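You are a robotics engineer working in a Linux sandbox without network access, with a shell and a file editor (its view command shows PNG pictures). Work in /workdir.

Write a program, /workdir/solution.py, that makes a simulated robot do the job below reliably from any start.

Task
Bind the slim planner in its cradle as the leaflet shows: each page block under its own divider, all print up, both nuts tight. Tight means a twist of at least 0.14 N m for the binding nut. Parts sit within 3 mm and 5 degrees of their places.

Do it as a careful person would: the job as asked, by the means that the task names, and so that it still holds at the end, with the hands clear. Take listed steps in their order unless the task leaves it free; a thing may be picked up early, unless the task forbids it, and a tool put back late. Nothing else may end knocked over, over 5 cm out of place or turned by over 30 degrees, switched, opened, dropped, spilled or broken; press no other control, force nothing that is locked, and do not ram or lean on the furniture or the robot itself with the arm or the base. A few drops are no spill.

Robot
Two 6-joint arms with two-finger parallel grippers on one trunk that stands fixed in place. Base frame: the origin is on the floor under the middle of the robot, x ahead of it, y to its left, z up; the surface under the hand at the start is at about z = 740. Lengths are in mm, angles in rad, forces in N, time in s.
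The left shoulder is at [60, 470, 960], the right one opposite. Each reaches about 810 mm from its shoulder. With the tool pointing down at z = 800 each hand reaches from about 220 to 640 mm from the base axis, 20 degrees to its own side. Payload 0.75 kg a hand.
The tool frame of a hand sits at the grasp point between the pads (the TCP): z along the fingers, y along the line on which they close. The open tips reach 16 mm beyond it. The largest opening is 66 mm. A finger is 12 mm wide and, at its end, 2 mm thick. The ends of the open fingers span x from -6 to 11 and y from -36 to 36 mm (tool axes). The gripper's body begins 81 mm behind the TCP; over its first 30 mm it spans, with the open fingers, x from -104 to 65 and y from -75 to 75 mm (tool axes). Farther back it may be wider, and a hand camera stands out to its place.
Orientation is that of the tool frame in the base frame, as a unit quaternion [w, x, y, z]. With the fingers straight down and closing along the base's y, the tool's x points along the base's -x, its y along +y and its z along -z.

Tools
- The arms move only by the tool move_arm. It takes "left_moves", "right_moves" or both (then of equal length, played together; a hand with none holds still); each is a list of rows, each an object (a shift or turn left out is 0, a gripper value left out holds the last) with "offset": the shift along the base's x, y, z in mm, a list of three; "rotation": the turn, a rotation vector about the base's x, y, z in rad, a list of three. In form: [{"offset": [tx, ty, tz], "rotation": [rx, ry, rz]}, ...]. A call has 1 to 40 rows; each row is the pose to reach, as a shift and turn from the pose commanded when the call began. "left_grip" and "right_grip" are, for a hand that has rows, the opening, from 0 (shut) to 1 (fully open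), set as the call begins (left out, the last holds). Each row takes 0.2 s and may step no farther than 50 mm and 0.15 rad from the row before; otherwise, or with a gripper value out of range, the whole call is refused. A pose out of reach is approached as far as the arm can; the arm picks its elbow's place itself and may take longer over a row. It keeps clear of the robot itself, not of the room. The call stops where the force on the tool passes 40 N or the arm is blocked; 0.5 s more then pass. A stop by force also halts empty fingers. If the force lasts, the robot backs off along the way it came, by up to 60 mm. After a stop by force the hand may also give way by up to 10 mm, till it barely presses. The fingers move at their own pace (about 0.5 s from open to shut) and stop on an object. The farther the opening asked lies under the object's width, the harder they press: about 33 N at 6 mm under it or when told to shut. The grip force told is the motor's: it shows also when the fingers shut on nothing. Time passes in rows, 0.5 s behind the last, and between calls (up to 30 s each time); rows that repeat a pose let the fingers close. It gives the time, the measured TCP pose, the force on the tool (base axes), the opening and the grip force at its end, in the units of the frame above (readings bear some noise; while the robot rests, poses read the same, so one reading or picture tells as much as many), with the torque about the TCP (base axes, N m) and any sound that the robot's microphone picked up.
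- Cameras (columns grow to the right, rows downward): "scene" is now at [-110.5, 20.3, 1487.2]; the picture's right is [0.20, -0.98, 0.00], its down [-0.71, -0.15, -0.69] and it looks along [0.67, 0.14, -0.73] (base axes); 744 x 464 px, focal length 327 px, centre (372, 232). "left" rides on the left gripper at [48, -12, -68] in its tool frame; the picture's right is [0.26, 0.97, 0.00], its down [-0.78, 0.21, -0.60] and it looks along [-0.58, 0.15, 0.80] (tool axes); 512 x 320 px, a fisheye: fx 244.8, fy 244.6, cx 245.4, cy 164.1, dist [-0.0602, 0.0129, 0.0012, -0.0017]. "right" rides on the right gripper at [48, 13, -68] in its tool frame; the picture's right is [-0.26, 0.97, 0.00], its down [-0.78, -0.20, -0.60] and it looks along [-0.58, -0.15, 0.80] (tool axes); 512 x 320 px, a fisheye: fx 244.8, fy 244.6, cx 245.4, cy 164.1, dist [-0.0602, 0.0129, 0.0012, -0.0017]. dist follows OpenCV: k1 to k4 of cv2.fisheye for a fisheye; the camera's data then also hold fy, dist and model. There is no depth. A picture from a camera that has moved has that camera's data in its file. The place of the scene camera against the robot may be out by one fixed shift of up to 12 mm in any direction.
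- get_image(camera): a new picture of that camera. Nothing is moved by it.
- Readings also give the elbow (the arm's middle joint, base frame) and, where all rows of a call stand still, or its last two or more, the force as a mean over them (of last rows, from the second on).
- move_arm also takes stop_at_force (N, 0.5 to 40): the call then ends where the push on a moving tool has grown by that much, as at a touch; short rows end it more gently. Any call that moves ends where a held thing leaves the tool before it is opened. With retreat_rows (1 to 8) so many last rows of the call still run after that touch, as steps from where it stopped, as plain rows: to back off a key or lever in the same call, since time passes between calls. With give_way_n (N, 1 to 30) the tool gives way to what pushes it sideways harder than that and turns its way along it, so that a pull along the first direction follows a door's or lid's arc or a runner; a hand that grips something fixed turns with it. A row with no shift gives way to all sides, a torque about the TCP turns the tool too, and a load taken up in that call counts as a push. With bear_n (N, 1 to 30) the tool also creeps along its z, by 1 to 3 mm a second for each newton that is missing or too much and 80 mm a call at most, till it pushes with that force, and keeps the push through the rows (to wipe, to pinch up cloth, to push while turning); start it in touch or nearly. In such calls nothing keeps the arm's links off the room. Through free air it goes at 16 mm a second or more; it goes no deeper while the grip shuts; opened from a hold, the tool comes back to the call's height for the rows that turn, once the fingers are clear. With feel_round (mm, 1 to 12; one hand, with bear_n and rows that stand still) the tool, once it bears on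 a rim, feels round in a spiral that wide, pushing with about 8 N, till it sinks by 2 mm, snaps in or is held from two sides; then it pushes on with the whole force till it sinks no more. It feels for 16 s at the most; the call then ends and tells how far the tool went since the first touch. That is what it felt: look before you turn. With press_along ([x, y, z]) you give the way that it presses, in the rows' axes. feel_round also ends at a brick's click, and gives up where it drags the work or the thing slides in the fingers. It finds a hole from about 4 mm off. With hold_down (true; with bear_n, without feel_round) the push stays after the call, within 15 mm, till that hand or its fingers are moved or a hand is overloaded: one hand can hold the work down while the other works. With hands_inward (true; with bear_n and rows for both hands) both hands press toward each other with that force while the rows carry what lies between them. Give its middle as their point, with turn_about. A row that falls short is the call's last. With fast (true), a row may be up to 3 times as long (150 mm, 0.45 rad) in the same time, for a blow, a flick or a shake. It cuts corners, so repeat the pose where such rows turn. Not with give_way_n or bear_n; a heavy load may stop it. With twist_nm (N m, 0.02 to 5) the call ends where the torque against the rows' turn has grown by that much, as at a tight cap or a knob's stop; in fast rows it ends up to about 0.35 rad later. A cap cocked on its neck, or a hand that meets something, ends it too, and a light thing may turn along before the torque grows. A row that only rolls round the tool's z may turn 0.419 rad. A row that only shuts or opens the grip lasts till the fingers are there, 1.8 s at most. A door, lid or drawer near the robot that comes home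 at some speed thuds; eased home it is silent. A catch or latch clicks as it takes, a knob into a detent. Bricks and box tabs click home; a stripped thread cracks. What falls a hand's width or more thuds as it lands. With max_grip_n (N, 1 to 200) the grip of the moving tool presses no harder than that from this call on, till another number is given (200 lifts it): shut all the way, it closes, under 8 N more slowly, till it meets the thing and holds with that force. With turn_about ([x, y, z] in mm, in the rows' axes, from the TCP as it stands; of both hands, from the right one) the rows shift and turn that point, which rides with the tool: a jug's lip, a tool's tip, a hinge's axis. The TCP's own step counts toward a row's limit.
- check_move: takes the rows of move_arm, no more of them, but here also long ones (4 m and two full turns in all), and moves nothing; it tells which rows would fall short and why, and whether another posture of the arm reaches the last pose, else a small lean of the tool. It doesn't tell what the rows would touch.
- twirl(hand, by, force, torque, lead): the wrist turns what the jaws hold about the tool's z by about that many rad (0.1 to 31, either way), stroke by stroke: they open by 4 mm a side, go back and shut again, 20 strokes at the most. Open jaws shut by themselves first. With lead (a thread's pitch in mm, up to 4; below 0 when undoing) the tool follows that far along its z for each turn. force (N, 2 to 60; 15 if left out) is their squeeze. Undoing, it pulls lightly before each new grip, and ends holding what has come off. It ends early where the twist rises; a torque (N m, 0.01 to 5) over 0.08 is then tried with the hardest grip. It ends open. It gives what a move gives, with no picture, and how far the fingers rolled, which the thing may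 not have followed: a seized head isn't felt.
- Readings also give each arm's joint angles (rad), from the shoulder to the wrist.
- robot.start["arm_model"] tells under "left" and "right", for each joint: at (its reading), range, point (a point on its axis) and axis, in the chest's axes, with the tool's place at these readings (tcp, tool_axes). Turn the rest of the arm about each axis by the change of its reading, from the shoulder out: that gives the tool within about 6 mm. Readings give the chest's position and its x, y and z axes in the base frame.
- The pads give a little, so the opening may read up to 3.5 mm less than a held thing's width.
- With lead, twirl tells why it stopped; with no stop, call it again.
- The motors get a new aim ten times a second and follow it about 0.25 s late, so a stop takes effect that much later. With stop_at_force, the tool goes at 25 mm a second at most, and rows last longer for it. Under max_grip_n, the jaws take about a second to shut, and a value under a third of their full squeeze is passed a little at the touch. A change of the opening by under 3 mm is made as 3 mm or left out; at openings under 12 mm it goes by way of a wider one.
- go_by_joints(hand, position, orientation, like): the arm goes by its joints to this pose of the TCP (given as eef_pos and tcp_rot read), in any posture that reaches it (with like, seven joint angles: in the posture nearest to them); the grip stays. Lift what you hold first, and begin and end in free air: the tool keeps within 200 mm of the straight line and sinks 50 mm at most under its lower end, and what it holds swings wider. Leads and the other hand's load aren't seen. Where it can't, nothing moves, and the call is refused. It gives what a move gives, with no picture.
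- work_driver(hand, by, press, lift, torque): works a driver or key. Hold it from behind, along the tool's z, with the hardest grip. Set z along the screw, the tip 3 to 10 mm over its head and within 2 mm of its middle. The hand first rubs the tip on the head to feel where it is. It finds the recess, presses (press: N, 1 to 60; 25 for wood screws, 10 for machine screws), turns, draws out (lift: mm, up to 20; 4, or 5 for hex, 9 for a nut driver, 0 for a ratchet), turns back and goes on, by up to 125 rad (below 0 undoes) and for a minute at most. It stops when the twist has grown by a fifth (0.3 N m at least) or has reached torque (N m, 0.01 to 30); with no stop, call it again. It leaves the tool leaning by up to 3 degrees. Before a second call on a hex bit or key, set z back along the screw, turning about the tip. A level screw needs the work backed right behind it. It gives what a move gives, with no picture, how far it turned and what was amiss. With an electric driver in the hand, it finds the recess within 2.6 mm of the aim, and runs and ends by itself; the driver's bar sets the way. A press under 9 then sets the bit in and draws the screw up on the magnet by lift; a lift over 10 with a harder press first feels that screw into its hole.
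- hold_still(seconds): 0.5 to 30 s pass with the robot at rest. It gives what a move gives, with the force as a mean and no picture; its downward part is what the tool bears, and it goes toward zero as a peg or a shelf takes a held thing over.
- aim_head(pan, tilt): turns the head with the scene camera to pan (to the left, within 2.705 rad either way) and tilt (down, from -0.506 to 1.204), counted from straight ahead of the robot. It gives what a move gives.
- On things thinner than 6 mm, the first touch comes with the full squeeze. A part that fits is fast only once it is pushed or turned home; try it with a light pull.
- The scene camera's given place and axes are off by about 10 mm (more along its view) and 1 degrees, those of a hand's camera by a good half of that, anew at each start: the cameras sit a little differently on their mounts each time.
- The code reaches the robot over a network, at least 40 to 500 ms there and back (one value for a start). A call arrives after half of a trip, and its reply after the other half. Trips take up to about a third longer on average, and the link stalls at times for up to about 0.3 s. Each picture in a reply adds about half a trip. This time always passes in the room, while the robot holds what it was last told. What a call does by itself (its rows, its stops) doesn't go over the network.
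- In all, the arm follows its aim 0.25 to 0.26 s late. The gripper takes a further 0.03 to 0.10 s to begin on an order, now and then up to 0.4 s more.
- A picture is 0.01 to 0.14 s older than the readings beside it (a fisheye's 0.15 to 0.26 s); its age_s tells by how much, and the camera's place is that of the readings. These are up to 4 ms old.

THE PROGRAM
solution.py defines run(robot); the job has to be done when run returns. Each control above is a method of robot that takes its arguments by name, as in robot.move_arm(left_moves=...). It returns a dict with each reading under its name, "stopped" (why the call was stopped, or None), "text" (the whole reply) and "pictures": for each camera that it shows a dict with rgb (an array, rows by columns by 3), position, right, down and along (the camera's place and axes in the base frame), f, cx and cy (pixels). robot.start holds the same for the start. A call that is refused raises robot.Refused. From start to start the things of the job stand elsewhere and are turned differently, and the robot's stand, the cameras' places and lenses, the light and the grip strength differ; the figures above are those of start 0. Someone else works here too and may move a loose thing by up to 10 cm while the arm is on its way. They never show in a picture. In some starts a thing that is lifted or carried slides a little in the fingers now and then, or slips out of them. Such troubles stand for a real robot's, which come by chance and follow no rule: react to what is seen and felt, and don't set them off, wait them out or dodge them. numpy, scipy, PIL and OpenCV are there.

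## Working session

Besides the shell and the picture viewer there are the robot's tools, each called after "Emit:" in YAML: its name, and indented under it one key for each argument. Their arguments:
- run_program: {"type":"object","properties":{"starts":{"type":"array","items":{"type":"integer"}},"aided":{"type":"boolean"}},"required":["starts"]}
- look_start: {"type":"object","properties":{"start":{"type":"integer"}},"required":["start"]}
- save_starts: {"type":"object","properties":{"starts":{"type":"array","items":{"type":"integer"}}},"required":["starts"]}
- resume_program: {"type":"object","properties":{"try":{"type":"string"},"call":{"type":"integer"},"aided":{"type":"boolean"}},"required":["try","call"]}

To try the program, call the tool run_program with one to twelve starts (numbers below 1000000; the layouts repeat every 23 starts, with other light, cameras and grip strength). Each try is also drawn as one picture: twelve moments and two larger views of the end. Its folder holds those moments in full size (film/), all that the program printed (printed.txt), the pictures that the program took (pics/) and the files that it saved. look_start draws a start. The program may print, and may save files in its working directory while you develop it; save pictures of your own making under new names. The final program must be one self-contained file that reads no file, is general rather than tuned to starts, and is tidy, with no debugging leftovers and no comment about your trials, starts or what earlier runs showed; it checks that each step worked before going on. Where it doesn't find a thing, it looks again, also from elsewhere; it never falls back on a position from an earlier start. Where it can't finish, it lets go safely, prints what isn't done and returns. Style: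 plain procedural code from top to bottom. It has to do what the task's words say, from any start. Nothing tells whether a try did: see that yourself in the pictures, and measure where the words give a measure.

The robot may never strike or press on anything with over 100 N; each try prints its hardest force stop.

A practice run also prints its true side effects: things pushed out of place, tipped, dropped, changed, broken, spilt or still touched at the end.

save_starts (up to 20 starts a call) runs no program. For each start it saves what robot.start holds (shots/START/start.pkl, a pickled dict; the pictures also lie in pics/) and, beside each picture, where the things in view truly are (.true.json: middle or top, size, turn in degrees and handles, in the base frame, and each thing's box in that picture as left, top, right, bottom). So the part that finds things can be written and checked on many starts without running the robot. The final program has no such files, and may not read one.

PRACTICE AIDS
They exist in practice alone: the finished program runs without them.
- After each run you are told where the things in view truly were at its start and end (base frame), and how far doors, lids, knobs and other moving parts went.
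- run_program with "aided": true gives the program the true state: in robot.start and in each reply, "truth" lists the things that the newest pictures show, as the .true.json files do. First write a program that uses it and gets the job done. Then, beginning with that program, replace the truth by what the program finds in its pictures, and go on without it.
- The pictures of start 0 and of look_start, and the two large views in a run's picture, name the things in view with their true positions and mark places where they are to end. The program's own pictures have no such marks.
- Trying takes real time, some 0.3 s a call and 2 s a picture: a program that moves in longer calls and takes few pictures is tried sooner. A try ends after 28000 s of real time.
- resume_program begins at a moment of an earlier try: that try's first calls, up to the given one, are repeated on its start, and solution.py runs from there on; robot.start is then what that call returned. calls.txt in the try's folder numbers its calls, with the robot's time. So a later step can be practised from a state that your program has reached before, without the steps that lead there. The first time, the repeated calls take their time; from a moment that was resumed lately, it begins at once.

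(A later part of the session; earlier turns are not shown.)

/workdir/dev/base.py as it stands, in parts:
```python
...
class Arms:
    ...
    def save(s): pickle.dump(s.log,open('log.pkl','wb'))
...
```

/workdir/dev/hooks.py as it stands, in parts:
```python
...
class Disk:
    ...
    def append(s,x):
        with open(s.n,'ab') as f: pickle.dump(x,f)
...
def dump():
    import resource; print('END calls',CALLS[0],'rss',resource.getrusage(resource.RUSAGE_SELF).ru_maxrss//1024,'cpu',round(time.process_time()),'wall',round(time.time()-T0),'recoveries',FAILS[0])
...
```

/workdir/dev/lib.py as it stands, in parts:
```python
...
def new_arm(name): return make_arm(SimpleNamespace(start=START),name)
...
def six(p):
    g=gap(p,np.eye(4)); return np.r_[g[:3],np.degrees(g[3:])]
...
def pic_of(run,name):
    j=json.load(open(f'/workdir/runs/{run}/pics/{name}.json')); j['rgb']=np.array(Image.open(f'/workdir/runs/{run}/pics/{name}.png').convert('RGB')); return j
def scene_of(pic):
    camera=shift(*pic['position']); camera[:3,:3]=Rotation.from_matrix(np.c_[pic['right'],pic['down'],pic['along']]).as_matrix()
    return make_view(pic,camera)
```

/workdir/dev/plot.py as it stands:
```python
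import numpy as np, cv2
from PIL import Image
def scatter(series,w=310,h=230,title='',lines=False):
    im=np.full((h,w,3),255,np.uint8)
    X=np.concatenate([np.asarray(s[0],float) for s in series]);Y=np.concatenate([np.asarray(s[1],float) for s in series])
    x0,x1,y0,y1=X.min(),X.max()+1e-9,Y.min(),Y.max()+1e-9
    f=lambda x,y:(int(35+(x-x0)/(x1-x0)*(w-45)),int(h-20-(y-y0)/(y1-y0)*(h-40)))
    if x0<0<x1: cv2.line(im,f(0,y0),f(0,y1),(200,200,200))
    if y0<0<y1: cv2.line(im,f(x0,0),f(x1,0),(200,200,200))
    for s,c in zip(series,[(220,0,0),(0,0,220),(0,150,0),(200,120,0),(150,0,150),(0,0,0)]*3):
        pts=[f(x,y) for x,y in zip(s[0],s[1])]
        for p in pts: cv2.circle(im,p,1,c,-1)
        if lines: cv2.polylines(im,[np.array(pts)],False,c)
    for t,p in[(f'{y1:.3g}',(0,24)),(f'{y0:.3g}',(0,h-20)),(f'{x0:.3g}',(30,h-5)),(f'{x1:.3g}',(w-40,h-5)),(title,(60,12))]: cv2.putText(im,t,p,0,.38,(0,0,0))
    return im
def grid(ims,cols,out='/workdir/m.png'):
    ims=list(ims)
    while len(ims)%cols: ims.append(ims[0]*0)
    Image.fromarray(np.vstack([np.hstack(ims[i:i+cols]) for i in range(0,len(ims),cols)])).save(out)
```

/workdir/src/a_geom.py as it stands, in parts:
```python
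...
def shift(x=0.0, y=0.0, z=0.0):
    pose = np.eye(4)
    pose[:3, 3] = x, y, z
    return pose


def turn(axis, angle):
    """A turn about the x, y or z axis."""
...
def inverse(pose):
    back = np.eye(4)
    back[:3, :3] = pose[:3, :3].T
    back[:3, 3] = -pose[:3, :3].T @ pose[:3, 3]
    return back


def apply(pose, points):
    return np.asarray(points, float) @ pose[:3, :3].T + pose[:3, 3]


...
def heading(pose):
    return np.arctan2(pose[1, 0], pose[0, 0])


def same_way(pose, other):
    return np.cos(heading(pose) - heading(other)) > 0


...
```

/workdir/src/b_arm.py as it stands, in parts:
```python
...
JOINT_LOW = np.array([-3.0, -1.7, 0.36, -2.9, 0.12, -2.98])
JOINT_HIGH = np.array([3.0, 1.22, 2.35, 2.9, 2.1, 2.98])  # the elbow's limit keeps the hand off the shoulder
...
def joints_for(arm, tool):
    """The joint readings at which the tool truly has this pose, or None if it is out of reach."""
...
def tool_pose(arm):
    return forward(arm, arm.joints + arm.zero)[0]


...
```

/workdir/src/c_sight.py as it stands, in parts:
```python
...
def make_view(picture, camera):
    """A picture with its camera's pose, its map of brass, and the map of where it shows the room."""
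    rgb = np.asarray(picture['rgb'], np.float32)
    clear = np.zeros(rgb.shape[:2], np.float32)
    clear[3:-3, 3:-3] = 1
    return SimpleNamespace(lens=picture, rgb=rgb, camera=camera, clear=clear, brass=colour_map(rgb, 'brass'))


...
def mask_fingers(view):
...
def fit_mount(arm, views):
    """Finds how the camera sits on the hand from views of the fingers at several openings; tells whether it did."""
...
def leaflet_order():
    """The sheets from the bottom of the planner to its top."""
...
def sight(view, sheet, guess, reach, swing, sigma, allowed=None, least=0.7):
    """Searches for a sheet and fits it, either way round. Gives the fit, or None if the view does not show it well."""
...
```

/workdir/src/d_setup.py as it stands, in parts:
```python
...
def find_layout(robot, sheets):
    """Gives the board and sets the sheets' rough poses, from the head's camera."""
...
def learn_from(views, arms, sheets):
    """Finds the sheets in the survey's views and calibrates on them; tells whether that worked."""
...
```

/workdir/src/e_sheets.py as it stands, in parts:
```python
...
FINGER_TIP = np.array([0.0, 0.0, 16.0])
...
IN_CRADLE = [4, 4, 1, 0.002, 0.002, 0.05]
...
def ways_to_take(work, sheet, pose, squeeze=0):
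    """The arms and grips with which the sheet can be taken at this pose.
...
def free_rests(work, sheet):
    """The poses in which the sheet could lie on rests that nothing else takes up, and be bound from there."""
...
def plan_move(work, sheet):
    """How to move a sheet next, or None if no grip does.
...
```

View /workdir/m1.png

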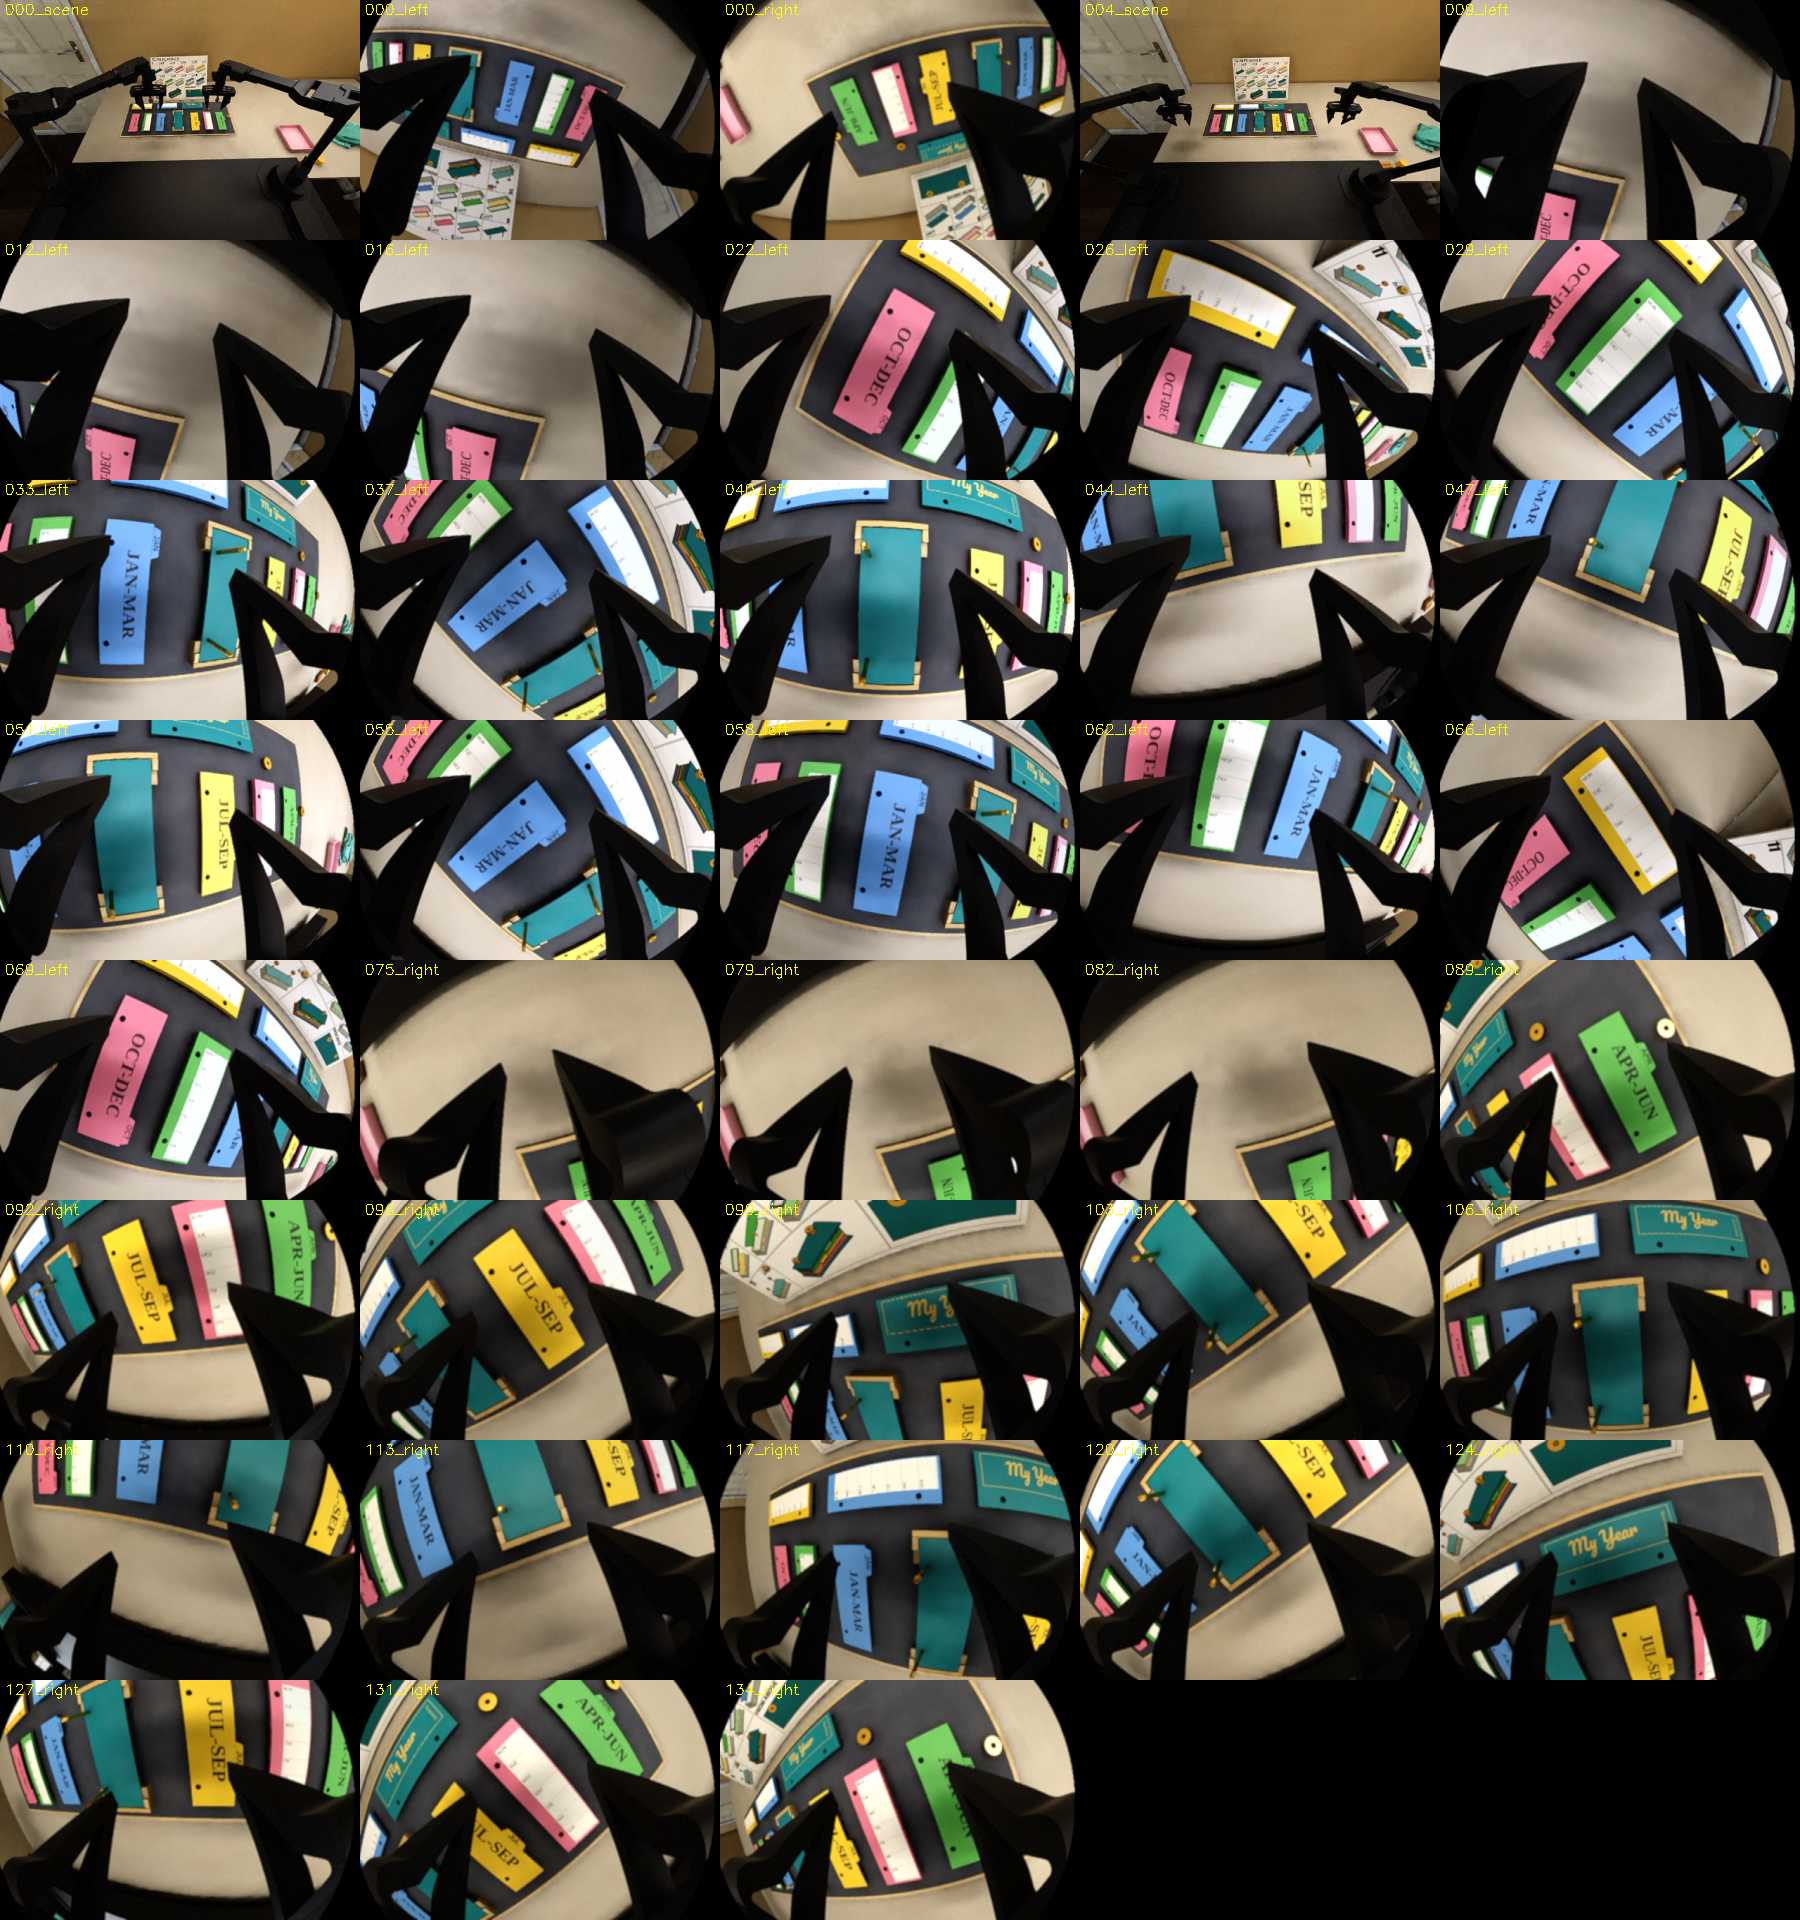

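View /workdir/m2.png

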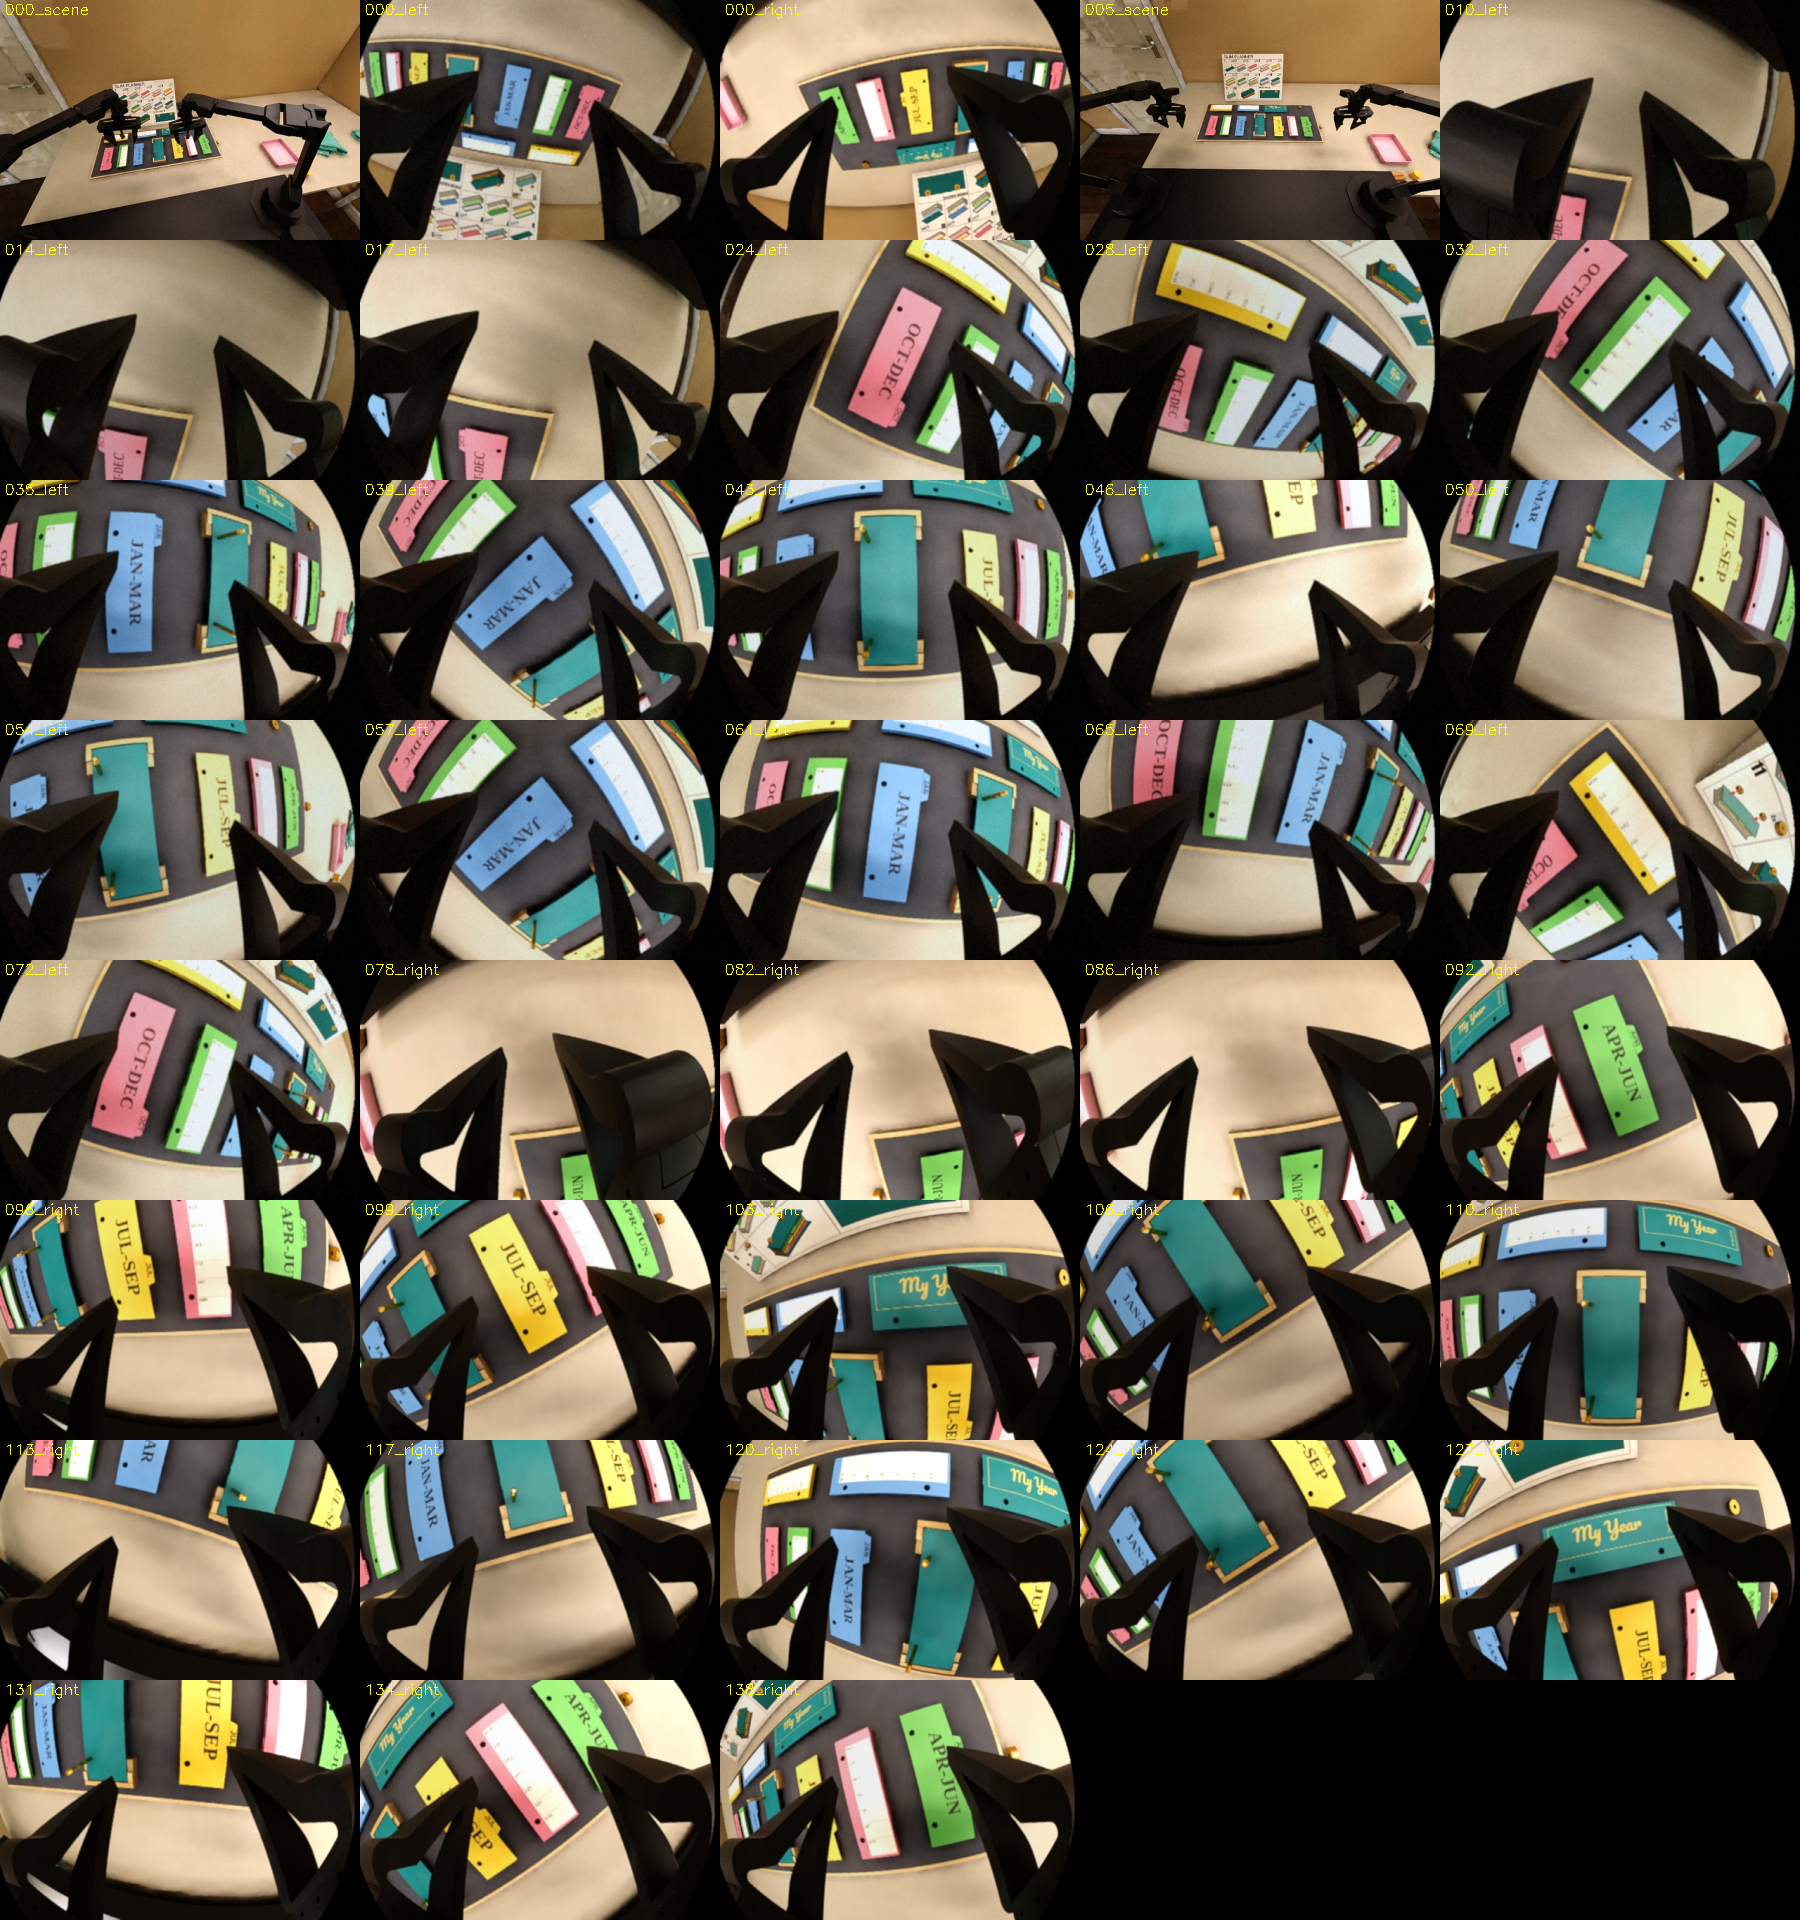

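```bash
cd /workdir; cat > dev/t87.py <<'E'
import sys,os
exec(open('/workdir/dev/lib.py').read())
def pics(run,a,b):
    fs=sorted((os.path.basename(f)[:-4] for f in glob.glob(f'/workdir/runs/{run}/pics/*.png')),key=lambda f:int(f.split('_')[0]))
    return [f for f in fs if a<=int(f.split('_')[0])<=b]
def hand_view(arm,pic,opening):
    cam=shift(*pic['position']); cam[:3,:3]=Rotation.from_matrix(np.c_[pic['right'],pic['down'],pic['along']]).as_matrix()
    nominal=new_arm(arm.name)
    global JOINT_LOW,JOINT_HIGH
    keep=JOINT_LOW,JOINT_HIGH; JOINT_LOW,JOINT_HIGH=JOINT_LOW*0-4,JOINT_HIGH*0+4
    arm.joints=joints_for(nominal,cam@inverse(nominal.mount)); JOINT_LOW,JOINT_HIGH=keep
    arm.opening=opening
    v=make_view(pic,tool_pose(arm)@arm.mount); v.arm,v.joints,v.opening=arm,arm.joints.copy(),opening
    return v
def setup(run):
    names=[n for n in pics(run,1,175)]
    scene=[n for n in names if 'scene' in n][0]
    sheets=leaflet_order()
    global overview
    overview=lambda *a: scene_of(pic_of(run,scene))
    board=find_layout(None,sheets)
    print(run,'layout',[(s.name,s.pose[:2,3].round(),round(np.degrees(heading(s.pose)))) for s in (sheets[0],sheets[-1])])
    arms=[new_arm('left'),new_arm('right')]; views=[]; used=[]
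    for arm in arms:
        own=[n for n in names if arm.name in n]
        vs=[hand_view(arm,pic_of(run,n),o) for n,o in zip(own,(28,46,66))]
        print(' mount',fit_mount(arm,vs))
        for n in own[3:17]:
            v=hand_view(arm,pic_of(run,n),66); mask_fingers(v); v.name=n; views.append(v); used.append(n)
    global DEBUG
    DEBUG=lambda s,e: print('  calib',len(s),np.median(np.abs(e)).round(2),[(v.name,round(f.holes,1),round(f.share,2)) for v,sh,f in s if sh is sheets[0]],six(sheets[0].pose))
    print(' ok',learn_from(views,arms,sheets)); DEBUG=None
    print(' zero',[a.zero for a in arms]); print(' front',six(sheets[-1].pose))
    rest=[n for n in names if n not in used and 'scene' not in n and int(n.split('_')[0])>int(used[-1].split('_')[0])][:2]
    for n in rest:
        arm=arms['right' in n]; v=hand_view(arm,pic_of(run,n),66); mask_fingers(v)
        fit=sight(v,sheets[0],sheets[0].pose,16,0.1,IN_CRADLE,least=0)
        print(' see',n,six(tool_pose(arm)),fit and (round(fit.share,2),round(fit.holes,2),same_way(fit.pose,sheets[0].pose)))
    pickle.dump((arms,sheets,board),open(f'/workdir/dev/setup_{run}.pkl','wb'))
    return rest
if __name__=='__main__':
    run=sys.argv[1]; rest=setup(run)
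    Image.fromarray(np.hstack([pic_of(run,n)['rgb'] for n in rest])).save(f'/workdir/m_{run}.png')
E
(python3 dev/t87.py 057_start125 > o1.txt 2>&1 &  python3 dev/t87.py 057_start130 > o2.txt 2>&1; wait); python3 dev/t87.py 057_start131 > o3.txt 2>&1;  cat o1.txt o2.txt o3.txt | cut -c1-420; python3 -c "
from PIL import Image; import numpy as np
Image.fromarray(np.vstack([np.array(Image.open(f'/workdir/m_057_start{s}.png')) for s in (125,130)])).save('/workdir/m.png')"
```

```text
057_start125 layout [('back cover', array([508.,   2.]), -179), ('front cover', array([ 644., -105.]), 91)]
 mount True
 mount True
  calib 72 0.37 [('033_left', np.float64(0.0), np.float64(0.98)), ('037_left', np.float64(0.0), np.float64(0.96)), ('040_left', np.float64(0.0), np.float64(0.97)), ('044_left', np.float64(0.0), np.float64(0.93)), ('047_left', np.float64(0.0), np.float64(0.98)), ('051_left', np.float64(0.0), np.float64(0.98)), ('055_left', np.float64(0.0), np.float64(0.95)), ('096_right', np.float64(0.0), np.float64(1.0)), ('103_right
  calib 68 0.36 [('033_left', np.float64(0.0), np.float64(0.98)), ('040_left', np.float64(0.0), np.float64(0.97)), ('044_left', np.float64(0.0), np.float64(0.93)), ('047_left', np.float64(0.0), np.float64(0.98)), ('051_left', np.float64(0.0), np.float64(0.98)), ('096_right', np.float64(0.0), np.float64(1.0)), ('103_right', np.float64(0.0), np.float64(0.96)), ('106_right', np.float64(0.0), np.float64(0.99)), ('110_rig
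  calib 67 0.34 [('033_left', np.float64(0.0), np.float64(0.98)), ('040_left', np.float64(0.0), np.float64(0.97)), ('044_left', np.float64(0.0), np.float64(0.93)), ('047_left', np.float64(0.0), np.float64(0.98)), ('051_left', np.float64(0.0), np.float64(0.98)), ('096_right', np.float64(0.0), np.float64(1.0)), ('103_right', np.float64(0.0), np.float64(0.96)), ('106_right', np.float64(0.0), np.float64(0.99)), ('110_rig
 ok True
 zero [array([-0.01, -0.  ,  0.  ,  0.  ,  0.01,  0.02]), array([-0.01,  0.  , -0.01,  0.06, -0.01,  0.01])]
 front [ 626.71 -106.67  759.63    0.      0.     90.19]
 see 141_left [ 416.94   83.44  833.68    0.41 -150.2     0.12] (np.float64(0.27), np.float64(0.0), np.True_)
 see 147_left [ 416.58   82.99  842.53    0.51 -150.37   -0.08] (np.float64(0.11), np.float64(0.0), np.True_)
057_start130 layout [('back cover', array([485.,  -1.]), 179), ('front cover', array([ 621., -109.]), 89)]
 mount True
 mount True
  calib 60 0.42 [('035_left', np.float64(0.0), np.float64(0.76)), ('043_left', np.float64(0.0), np.float64(0.92)), ('046_left', np.float64(0.0), np.float64(0.9)), ('050_left', np.float64(0.0), np.float64(0.99)), ('054_left', np.float64(0.0), np.float64(0.95)), ('106_right', np.float64(0.0), np.float64(0.97)), ('110_right', np.float64(0.0), np.float64(0.98)), ('113_right', np.float64(0.0), np.float64(0.88)), ('117_rig
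  calib 60 0.44 [('035_left', np.float64(0.0), np.float64(1.0)), ('043_left', np.float64(0.0), np.float64(0.92)), ('046_left', np.float64(0.0), np.float64(0.88)), ('050_left', np.float64(0.0), np.float64(0.99)), ('054_left', np.float64(0.0), np.float64(0.95)), ('099_right', np.float64(0.0), np.float64(0.83)), ('106_right', np.float64(0.0), np.float64(0.97)), ('110_right', np.float64(0.0), np.float64(0.98)), ('113_rig
  calib 64 0.38 [('035_left', np.float64(0.0), np.float64(1.0)), ('043_left', np.float64(0.0), np.float64(0.92)), ('046_left', np.float64(0.0), np.float64(0.88)), ('050_left', np.float64(0.0), np.float64(1.0)), ('054_left', np.float64(0.0), np.float64(0.95)), ('061_left', np.float64(0.0), np.float64(0.85)), ('099_right', np.float64(0.0), np.float64(0.83)), ('106_right', np.float64(0.0), np.float64(0.97)), ('110_right
 ok True
 zero [array([ 0.  ,  0.  , -0.01, -0.01,  0.02,  0.01]), array([ 0.01,  0.  , -0.  , -0.02, -0.  , -0.05])]
 front [ 624.02 -107.96  760.72    0.      0.     90.23]
 see 145_left [ 415.32   80.99  834.94    0.46 -150.23   -0.02] None
 see 151_left [ 414.78   82.87  842.01    0.02 -150.13   -0.57] None
057_start131 layout [('back cover', array([459.,   7.]), 0), ('front cover', array([ 585., -102.]), 90)]
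 mount True
 mount True
  calib 66 0.4 [('033_left', np.float64(0.0), np.float64(0.96)), ('037_left', np.float64(0.0), np.float64(1.0)), ('040_left', np.float64(0.0), np.float64(0.99)), ('047_left', np.float64(0.0), np.float64(0.99)), ('051_left', np.float64(0.0), np.float64(0.98)), ('055_left', np.float64(0.0), np.float64(0.98)), ('058_left', np.float64(0.0), np.float64(0.95)), ('095_right', np.float64(0.0), np.float64(0.98)), ('102_right'
  calib 70 0.38 [('033_left', np.float64(0.0), np.float64(0.96)), ('037_left', np.float64(0.0), np.float64(0.98)), ('040_left', np.float64(0.0), np.float64(0.99)), ('044_left', np.float64(0.0), np.float64(0.85)), ('047_left', np.float64(0.0), np.float64(0.99)), ('051_left', np.float64(0.0), np.float64(0.98)), ('055_left', np.float64(0.0), np.float64(0.96)), ('058_left', np.float64(0.0), np.float64(0.95)), ('095_right
  calib 73 0.36 [('033_left', np.float64(0.0), np.float64(0.96)), ('037_left', np.float64(0.0), np.float64(0.98)), ('040_left', np.float64(0.0), np.float64(0.99)), ('044_left', np.float64(0.0), np.float64(0.85)), ('047_left', np.float64(0.0), np.float64(0.99)), ('051_left', np.float64(0.0), np.float64(0.98)), ('055_left', np.float64(0.0), np.float64(0.96)), ('058_left', np.float64(0.0), np.float64(0.95)), ('095_right
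 ok True
 zero [array([ 0.01, -0.  ,  0.  , -0.02, -0.02,  0.09]), array([ 0.  , -0.  ,  0.  , -0.02, -0.02, -0.05])]
 front [ 630.   -111.47  760.62    0.      0.     89.84]
 see 140_left [ 481.78    3.12  832.34 -173.87    0.26  -45.29] (np.float64(0.98), np.float64(0.0), np.True_)
 see 143_left [ 486.89   -3.27  843.82 -173.73    0.22  -45.6 ] (np.float64(0.98), np.float64(0.0), np.True_)
```

View /workdir/m.png

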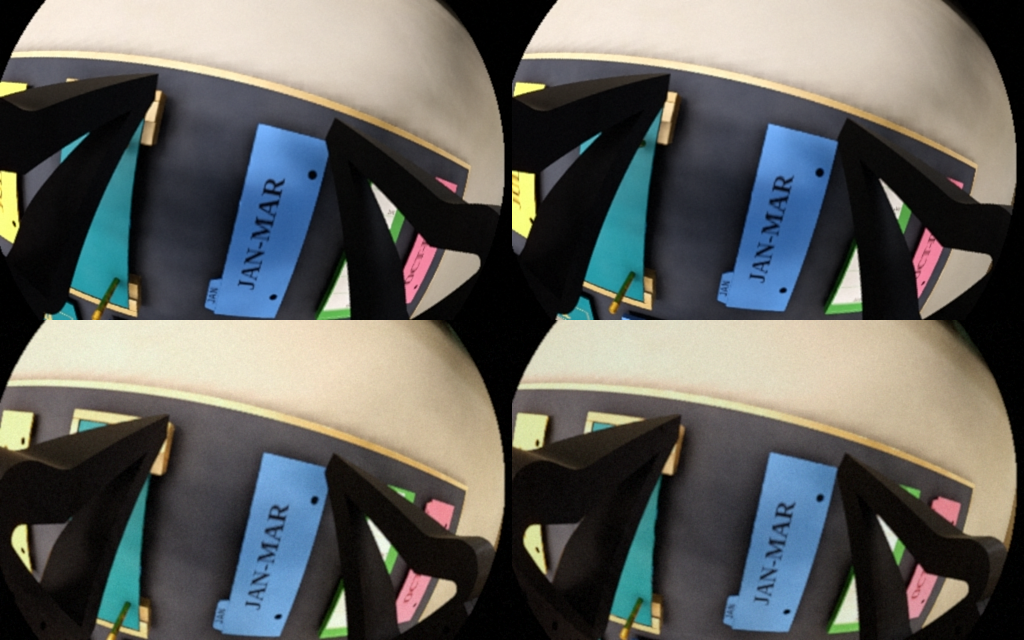

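```bash
cd /workdir; sed -n 45,54p src/c_sight.py; sed -n 168,258p src/c_sight.py | grep -v '^$' | sed -n 14,90p; sed -n 25,29p src/e_sheets.py; sed -n 350,380p src/e_sheets.py; sed -n 619,641p src/e_sheets.py; cat > dev/t88.py <<'E'
exec(open('/workdir/dev/lib.py').read())
arms,sheets,board=pickle.load(open('/workdir/dev/setup_057_start131.pkl','rb'))
board.pose=shift(525,0,749)@turn('z',np.pi/2)
front=sheets[-1]
work=SimpleNamespace(arms=arms,board=board,back=sheets[0],loose=[front],bound=sheets[1:-1],nuts=[],rests=[s.pose@shift(z=-s.thickness) for s in sheets[1:]])
for a in arms: a.planner=work.back.pose
print([six(s.pose)[:3] for s in sheets])
new=in_reach
def old(arm, tool, spare=0.12):
    joints = joints_for(arm, tool)
    return joints is not None and (joints > JOINT_LOW + spare).all() and (joints < JOINT_HIGH - spare).all()
base=front.pose.copy()
for name,in_reach in (('new',new),('old',old)):
  for dx in (0,-5):
    front.pose=shift(dx)@base
    ways=list(ways_to_take(work,front,front.pose)); p=plan_move(work,front)
    print(name,dx,len(ways),len(free_rests(work,front)),p and (p.arm.name,apply(p.grip,FINGER_TIP)),[(apply(g,FINGER_TIP).round(),joints_for(a,front.pose@g)) for a,g in ways[:3]])
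E
python3 dev/t88.py; ls runs/057_start131/pics | grep png | sort -n | tail -42 | tr '\n' ' '
```

```text
def make_view(picture, camera):
    """A picture with its camera's pose, its map of brass, and the map of where it shows the room."""
    rgb = np.asarray(picture['rgb'], np.float32)
    clear = np.zeros(rgb.shape[:2], np.float32)
    clear[3:-3, 3:-3] = 1
    return SimpleNamespace(lens=picture, rgb=rgb, camera=camera, clear=clear, brass=colour_map(rgb, 'brass'))


                           if out[1] >= 0 or abs(at[0] - tab) > TAB_LENGTH / 2 + 3]
    if printed and 'block' in name:
        features = {'rim': [(at, out) for at, out in features['rim'] if out[1] >= 0], 'page': oblong(*PAGE)}
    if name != 'back cover':
        features['hole'] = [(hole + HOLE_RADIUS * spoke, -spoke) for hole in holes for spoke in spokes]
    points, outward = np.array(sum(features.values(), []), float).transpose(1, 0, 2)
    kind = np.array([kind for kind, rows in features.items() for _ in rows])
    return SimpleNamespace(name=name, colour=colour, length=length, width=width, thickness=thickness, tab=tab,
                           printed=printed, holes=holes, points=points, outward=outward, kind=kind, pose=None)
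def make_sheet(name, colour, size, tab=None):
    """A sheet, known by its printed face. Its flip leads from the pose of either face to that of the other."""
    sheet = make_face(name, colour, size, tab, True)
    sheet.reverse = make_face(name, colour, size, tab and -tab, False)
    sheet.flip = shift(z=-sheet.thickness) @ turn('y', np.pi)
    return sheet
def upper_face(sheet, pose):
    """The face that is up when the sheet has this pose, and where that lies in the sheet's axes."""
    return (sheet, np.eye(4)) if pose[2, 2] > 0 else (sheet.reverse, sheet.flip)
def leaflet_order():
    """The sheets from the bottom of the planner to its top."""
    sheets = [make_sheet('back cover', 'teal', (156, 60, 3))]
    for colour, tab in (('pink', -54), ('yellow', -18), ('green', 18), ('blue', 54)):
        sheets.append(make_sheet(colour + ' block', colour, (148, 51, 7)))
        sheets.append(make_sheet(colour + ' divider', colour, (148, 51, 2), tab))
    return sheets + [make_sheet('front cover', 'teal', (156, 60, 3))]
def pattern(sheet, x, y):
    """How much the sheet's colour, and white, speak for it at these places of its face."""
    beyond = np.maximum(np.abs(x) - sheet.length / 2, np.abs(y) - sheet.width / 2)
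    if sheet.tab is not None:
        beyond_tab = np.maximum(np.abs(x - sheet.tab) - TAB_LENGTH / 2, np.abs(y + sheet.width / 2) - TAB_WIDTH)
        beyond = np.minimum(beyond, beyond_tab)
    colour = np.clip(-beyond, -1, 1) * (beyond < 9)
    colour[np.hypot(np.abs(x) - POST_SPAN / 2, y - sheet.holes[0, 1]) < HOLE_RADIUS] = -4
    if sheet.printed and sheet.name == 'front cover':
        colour[(np.abs(x) < 42) & (y > -24) & (y < 14)] = 0.15
    if 'page' not in sheet.kind:
        return {sheet.colour: colour, 'white': np.minimum(colour, 0)}
    page = (x > PAGE[0]) & (x < PAGE[1]) & (y > PAGE[2]) & (y < PAGE[3])
    return {sheet.colour: np.where(page, -0.7, np.where(colour > 0, 2 * colour, colour)),
            'white': np.where(page, 0.7, -0.3 * np.abs(colour))}
def search(view, sheet, guess, reach, swing, allowed=None):
    """The pose in the plane of guess, within reach (mm) and swing (rad), that suits the sheet's colours best.
    Gives it with a score from 0 to 1. With allowed, only those places count for which that gives true."""
    cell, half = (2.0, 46) if reach < 150 else (3.0, 31)
    count = int(reach / cell) + half
    x, y = np.meshgrid(*[np.arange(-count, count + 1) * cell] * 2, indexing='ij')
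    places = apply(guess, np.stack([x, y, 0 * x], axis=-1))
    pixels = project(view, apply(inverse(view.camera), places))
    clear = sample(view.clear, pixels) * (allowed(places) if allowed else True)
    middle = np.s_[count - half:count + half + 1, count - half:count + half + 1]
    maps, best = {}, (-np.inf,)
    for angle in np.linspace(-swing, swing, 2 * int(swing / 0.06) + 1):
        cos, sin = np.cos(angle), np.sin(angle)
        weights = pattern(sheet, cos * x[middle] + sin * y[middle], cos * y[middle] - sin * x[middle])
        maps = maps or {name: sample(colour_map(view.rgb, name), pixels) * clear for name in weights}
        score = sum(cv2.matchTemplate(maps[name], np.float32(weight), cv2.TM_CCORR) for name, weight in weights.items())
        i, j = np.unravel_index(score.argmax(), score.shape)
        if score[i, j] > best[0]:
            best = score[i, j], i, j, angle, sum(np.maximum(weight, 0) for weight in weights.values())
    score, i, j, angle, wanted = best
    seen = max(np.sum(wanted * clear[i:i + 2 * half + 1, j:j + 2 * half + 1]), 0.45 * wanted.sum())
    return guess @ shift(x[i + half, 0], y[0, j + half]) @ turn('z', angle), score / seen
def tip_of(arm, post):
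    """Where this arm finds the tip of a post; seen from above, things seem a little higher than they are."""
    return shift(*apply(arm.planner, post + [0, 0, POST_HEIGHT - 1.3]))


def draw_nearer(work, sheet):
    """Hooks the shut fingers behind a sheet that no grip reaches, and draws it toward the robot."""
    flat, things = at_height(level(sheet.pose), work.board.pose[2, 3] + sheet.thickness / 4), obstacles(work, sheet)
    arm = min(work.arms, key=lambda arm: np.linalg.norm(flat[:3, 3] - arm.shoulder))
    flat = flat @ turn('z', np.pi * (apply(inverse(flat), arm.shoulder)[0] < 0))
    hooks = [flat @ shift(-sheet.length / 2, y) for y in (0, 12, -12)]
    hooks += [flat @ shift(x, side * sheet.width / 2) @ turn('z', -side * np.pi / 2)
              for x in (56, 66, 44, 20) for side in (1, -1)]
    for hook, pitch in itertools.product([hook for hook in hooks if hook[0, 0] < -0.6], (0.2, 0.4, 0.55, 0.7, 0.8)):
        lean = turn('z', bearing(arm, hook) + np.pi) @ leaning(-pitch) @ shift(-8, 0, -FINGER_TIP[2])
        tools = (shift(*apply(hook, [x, 0, 0])) @ lean for x in range(-14, 47, 6))
        tools = list(itertools.takewhile(lambda tool: in_reach(arm, tool, 0.04) and is_clear(tool, 0, things), tools))
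        if len(tools) > 5 and in_reach(arm, shift(z=25) @ tools[0], 0.04):
            hover(work, arm, shift(z=25) @ tools[0])
            set_grip(arm, 0)
            travel(arm, shift(z=4) @ tools[0], step=6)
            for tool in tools:
                settle(arm, tool, (2.5, 1.2, 0.08, 0.2), tries=4)
                if np.linalg.norm(gap(tool, tool_pose(arm))[:2]) > 7:
                    break
            travel(arm, shift(*(tools[0] - tools[1])[:3, 3] + [0, 0, 6]) @ tool_pose(arm))
            return rise(arm)
    raise Trouble(f'no hand reaches the {sheet.name}')


def over_grip(sheet, grip, height):
    """The tool's pose so many mm short of a grip, on its way there."""
    if by_faces(grip):
        return sheet.pose @ grip @ shift(z=-height)
    return sheet.pose @ shift(z=height * np.sign(sheet.pose[2, 2])) @ grip

def bind_sheet(work, sheet):
    """Brings a sheet onto the stack, by way of a nearer rest if need be."""
    brought_by, in_doubt = None, False
    for attempt in range(TRIES):
        try:
            if brought_by and is_bound(work, brought_by, sheet, in_doubt):
                work.loose.remove(sheet)
                work.bound.append(sheet)
                return
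            if brought_by and attempt > 2:
                follow_planner(work, brought_by)
            brought_by = None
            plan = approach(work, sheet)
            held = take(plan.arm, sheet, plan.grip)
            if plan.rest is None:
                brought_by = plan.arm
                thread(work, plan.arm, sheet, held)
            else:
                lay_down(work, sheet, held, plan)
        except Trouble as trouble:
            in_doubt = True
            recover(work, trouble)
    raise Trouble(f'the {sheet.name} could not be put on the posts')
[array([489.91,  -1.23, 767.94]), array([ 484.5 , -207.9 ,  765.19]), array([485.54, 302.28, 759.84]), array([627.03, 268.2 , 765.98]), array([ 484.72, -117.61,  760.02]), array([485.24, 212.22, 765.4 ]), array([ 484.21, -297.85,  759.5 ]), array([626.71,  78.4 , 766.07]), array([485.22, 122.39, 760.06]), array([ 630.  , -111.47,  760.62])]
new 0 3 11 ('right', array([-52.  ,   0.  ,  -6.98])) [(array([-52.,   0.,  -7.]), array([0.32, 1.18, 0.69, 0.62, 1.09, 1.69])), (array([-60.,   0.,  -7.]), array([0.33, 1.17, 0.69, 0.55, 1.11, 1.73])), (array([-60.,   0.,  -7.]), array([0.31, 1.16, 0.73, 0.63, 1.09, 1.66]))]
new -5 8 11 ('right', array([-44.  ,   0.  ,  -6.98])) [(array([-44.,   0.,  -7.]), array([0.36, 1.17, 0.68, 0.54, 1.1 , 1.76])), (array([-44.,   0.,  -7.]), array([0.34, 1.16, 0.72, 0.62, 1.07, 1.69])), (array([-60.,   0.,  -6.]), array([0.33, 1.18, 0.66, 0.55, 1.16, 1.76]))]
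old 0 3 11 ('right', array([-52.  ,   0.  ,  -6.98])) [(array([-52.,   0.,  -7.]), array([0.32, 1.18, 0.69, 0.62, 1.09, 1.69])), (array([-60.,   0.,  -7.]), array([0.33, 1.17, 0.69, 0.55, 1.11, 1.73])), (array([-60.,   0.,  -7.]), array([0.31, 1.16, 0.73, 0.63, 1.09, 1.66]))]
old -5 8 11 ('right', array([-44.  ,   0.  ,  -6.98])) [(array([-44.,   0.,  -7.]), array([0.36, 1.17, 0.68, 0.54, 1.1 , 1.76])), (array([-44.,   0.,  -7.]), array([0.34, 1.16, 0.72, 0.62, 1.07, 1.69])), (array([-60.,   0.,  -6.]), array([0.33, 1.18, 0.66, 0.55, 1.16, 1.76]))]
558_left.png 565_left.png 576_left.png 580_left.png 591_left.png 597_left.png 603_left.png 606_left.png 611_left.png 623_left.png 626_left.png 632_left.png 638_left.png 646_left.png 650_left.png 653_left.png 665_left.png 668_left.png 672_left.png 687_right.png 696_scene.png 701_right.png 709_scene.png 714_right.png 722_scene.png 727_right.png 734_scene.png 739_right.png 747_scene.png 752_right.png 760_scene.png 765_right.png 773_scene.png 778_right.png 786_scene.png 791_right.png 799_scene.png 804_right.png 812_scene.png 817_right.png 825_scene.png 830_right.png 
```

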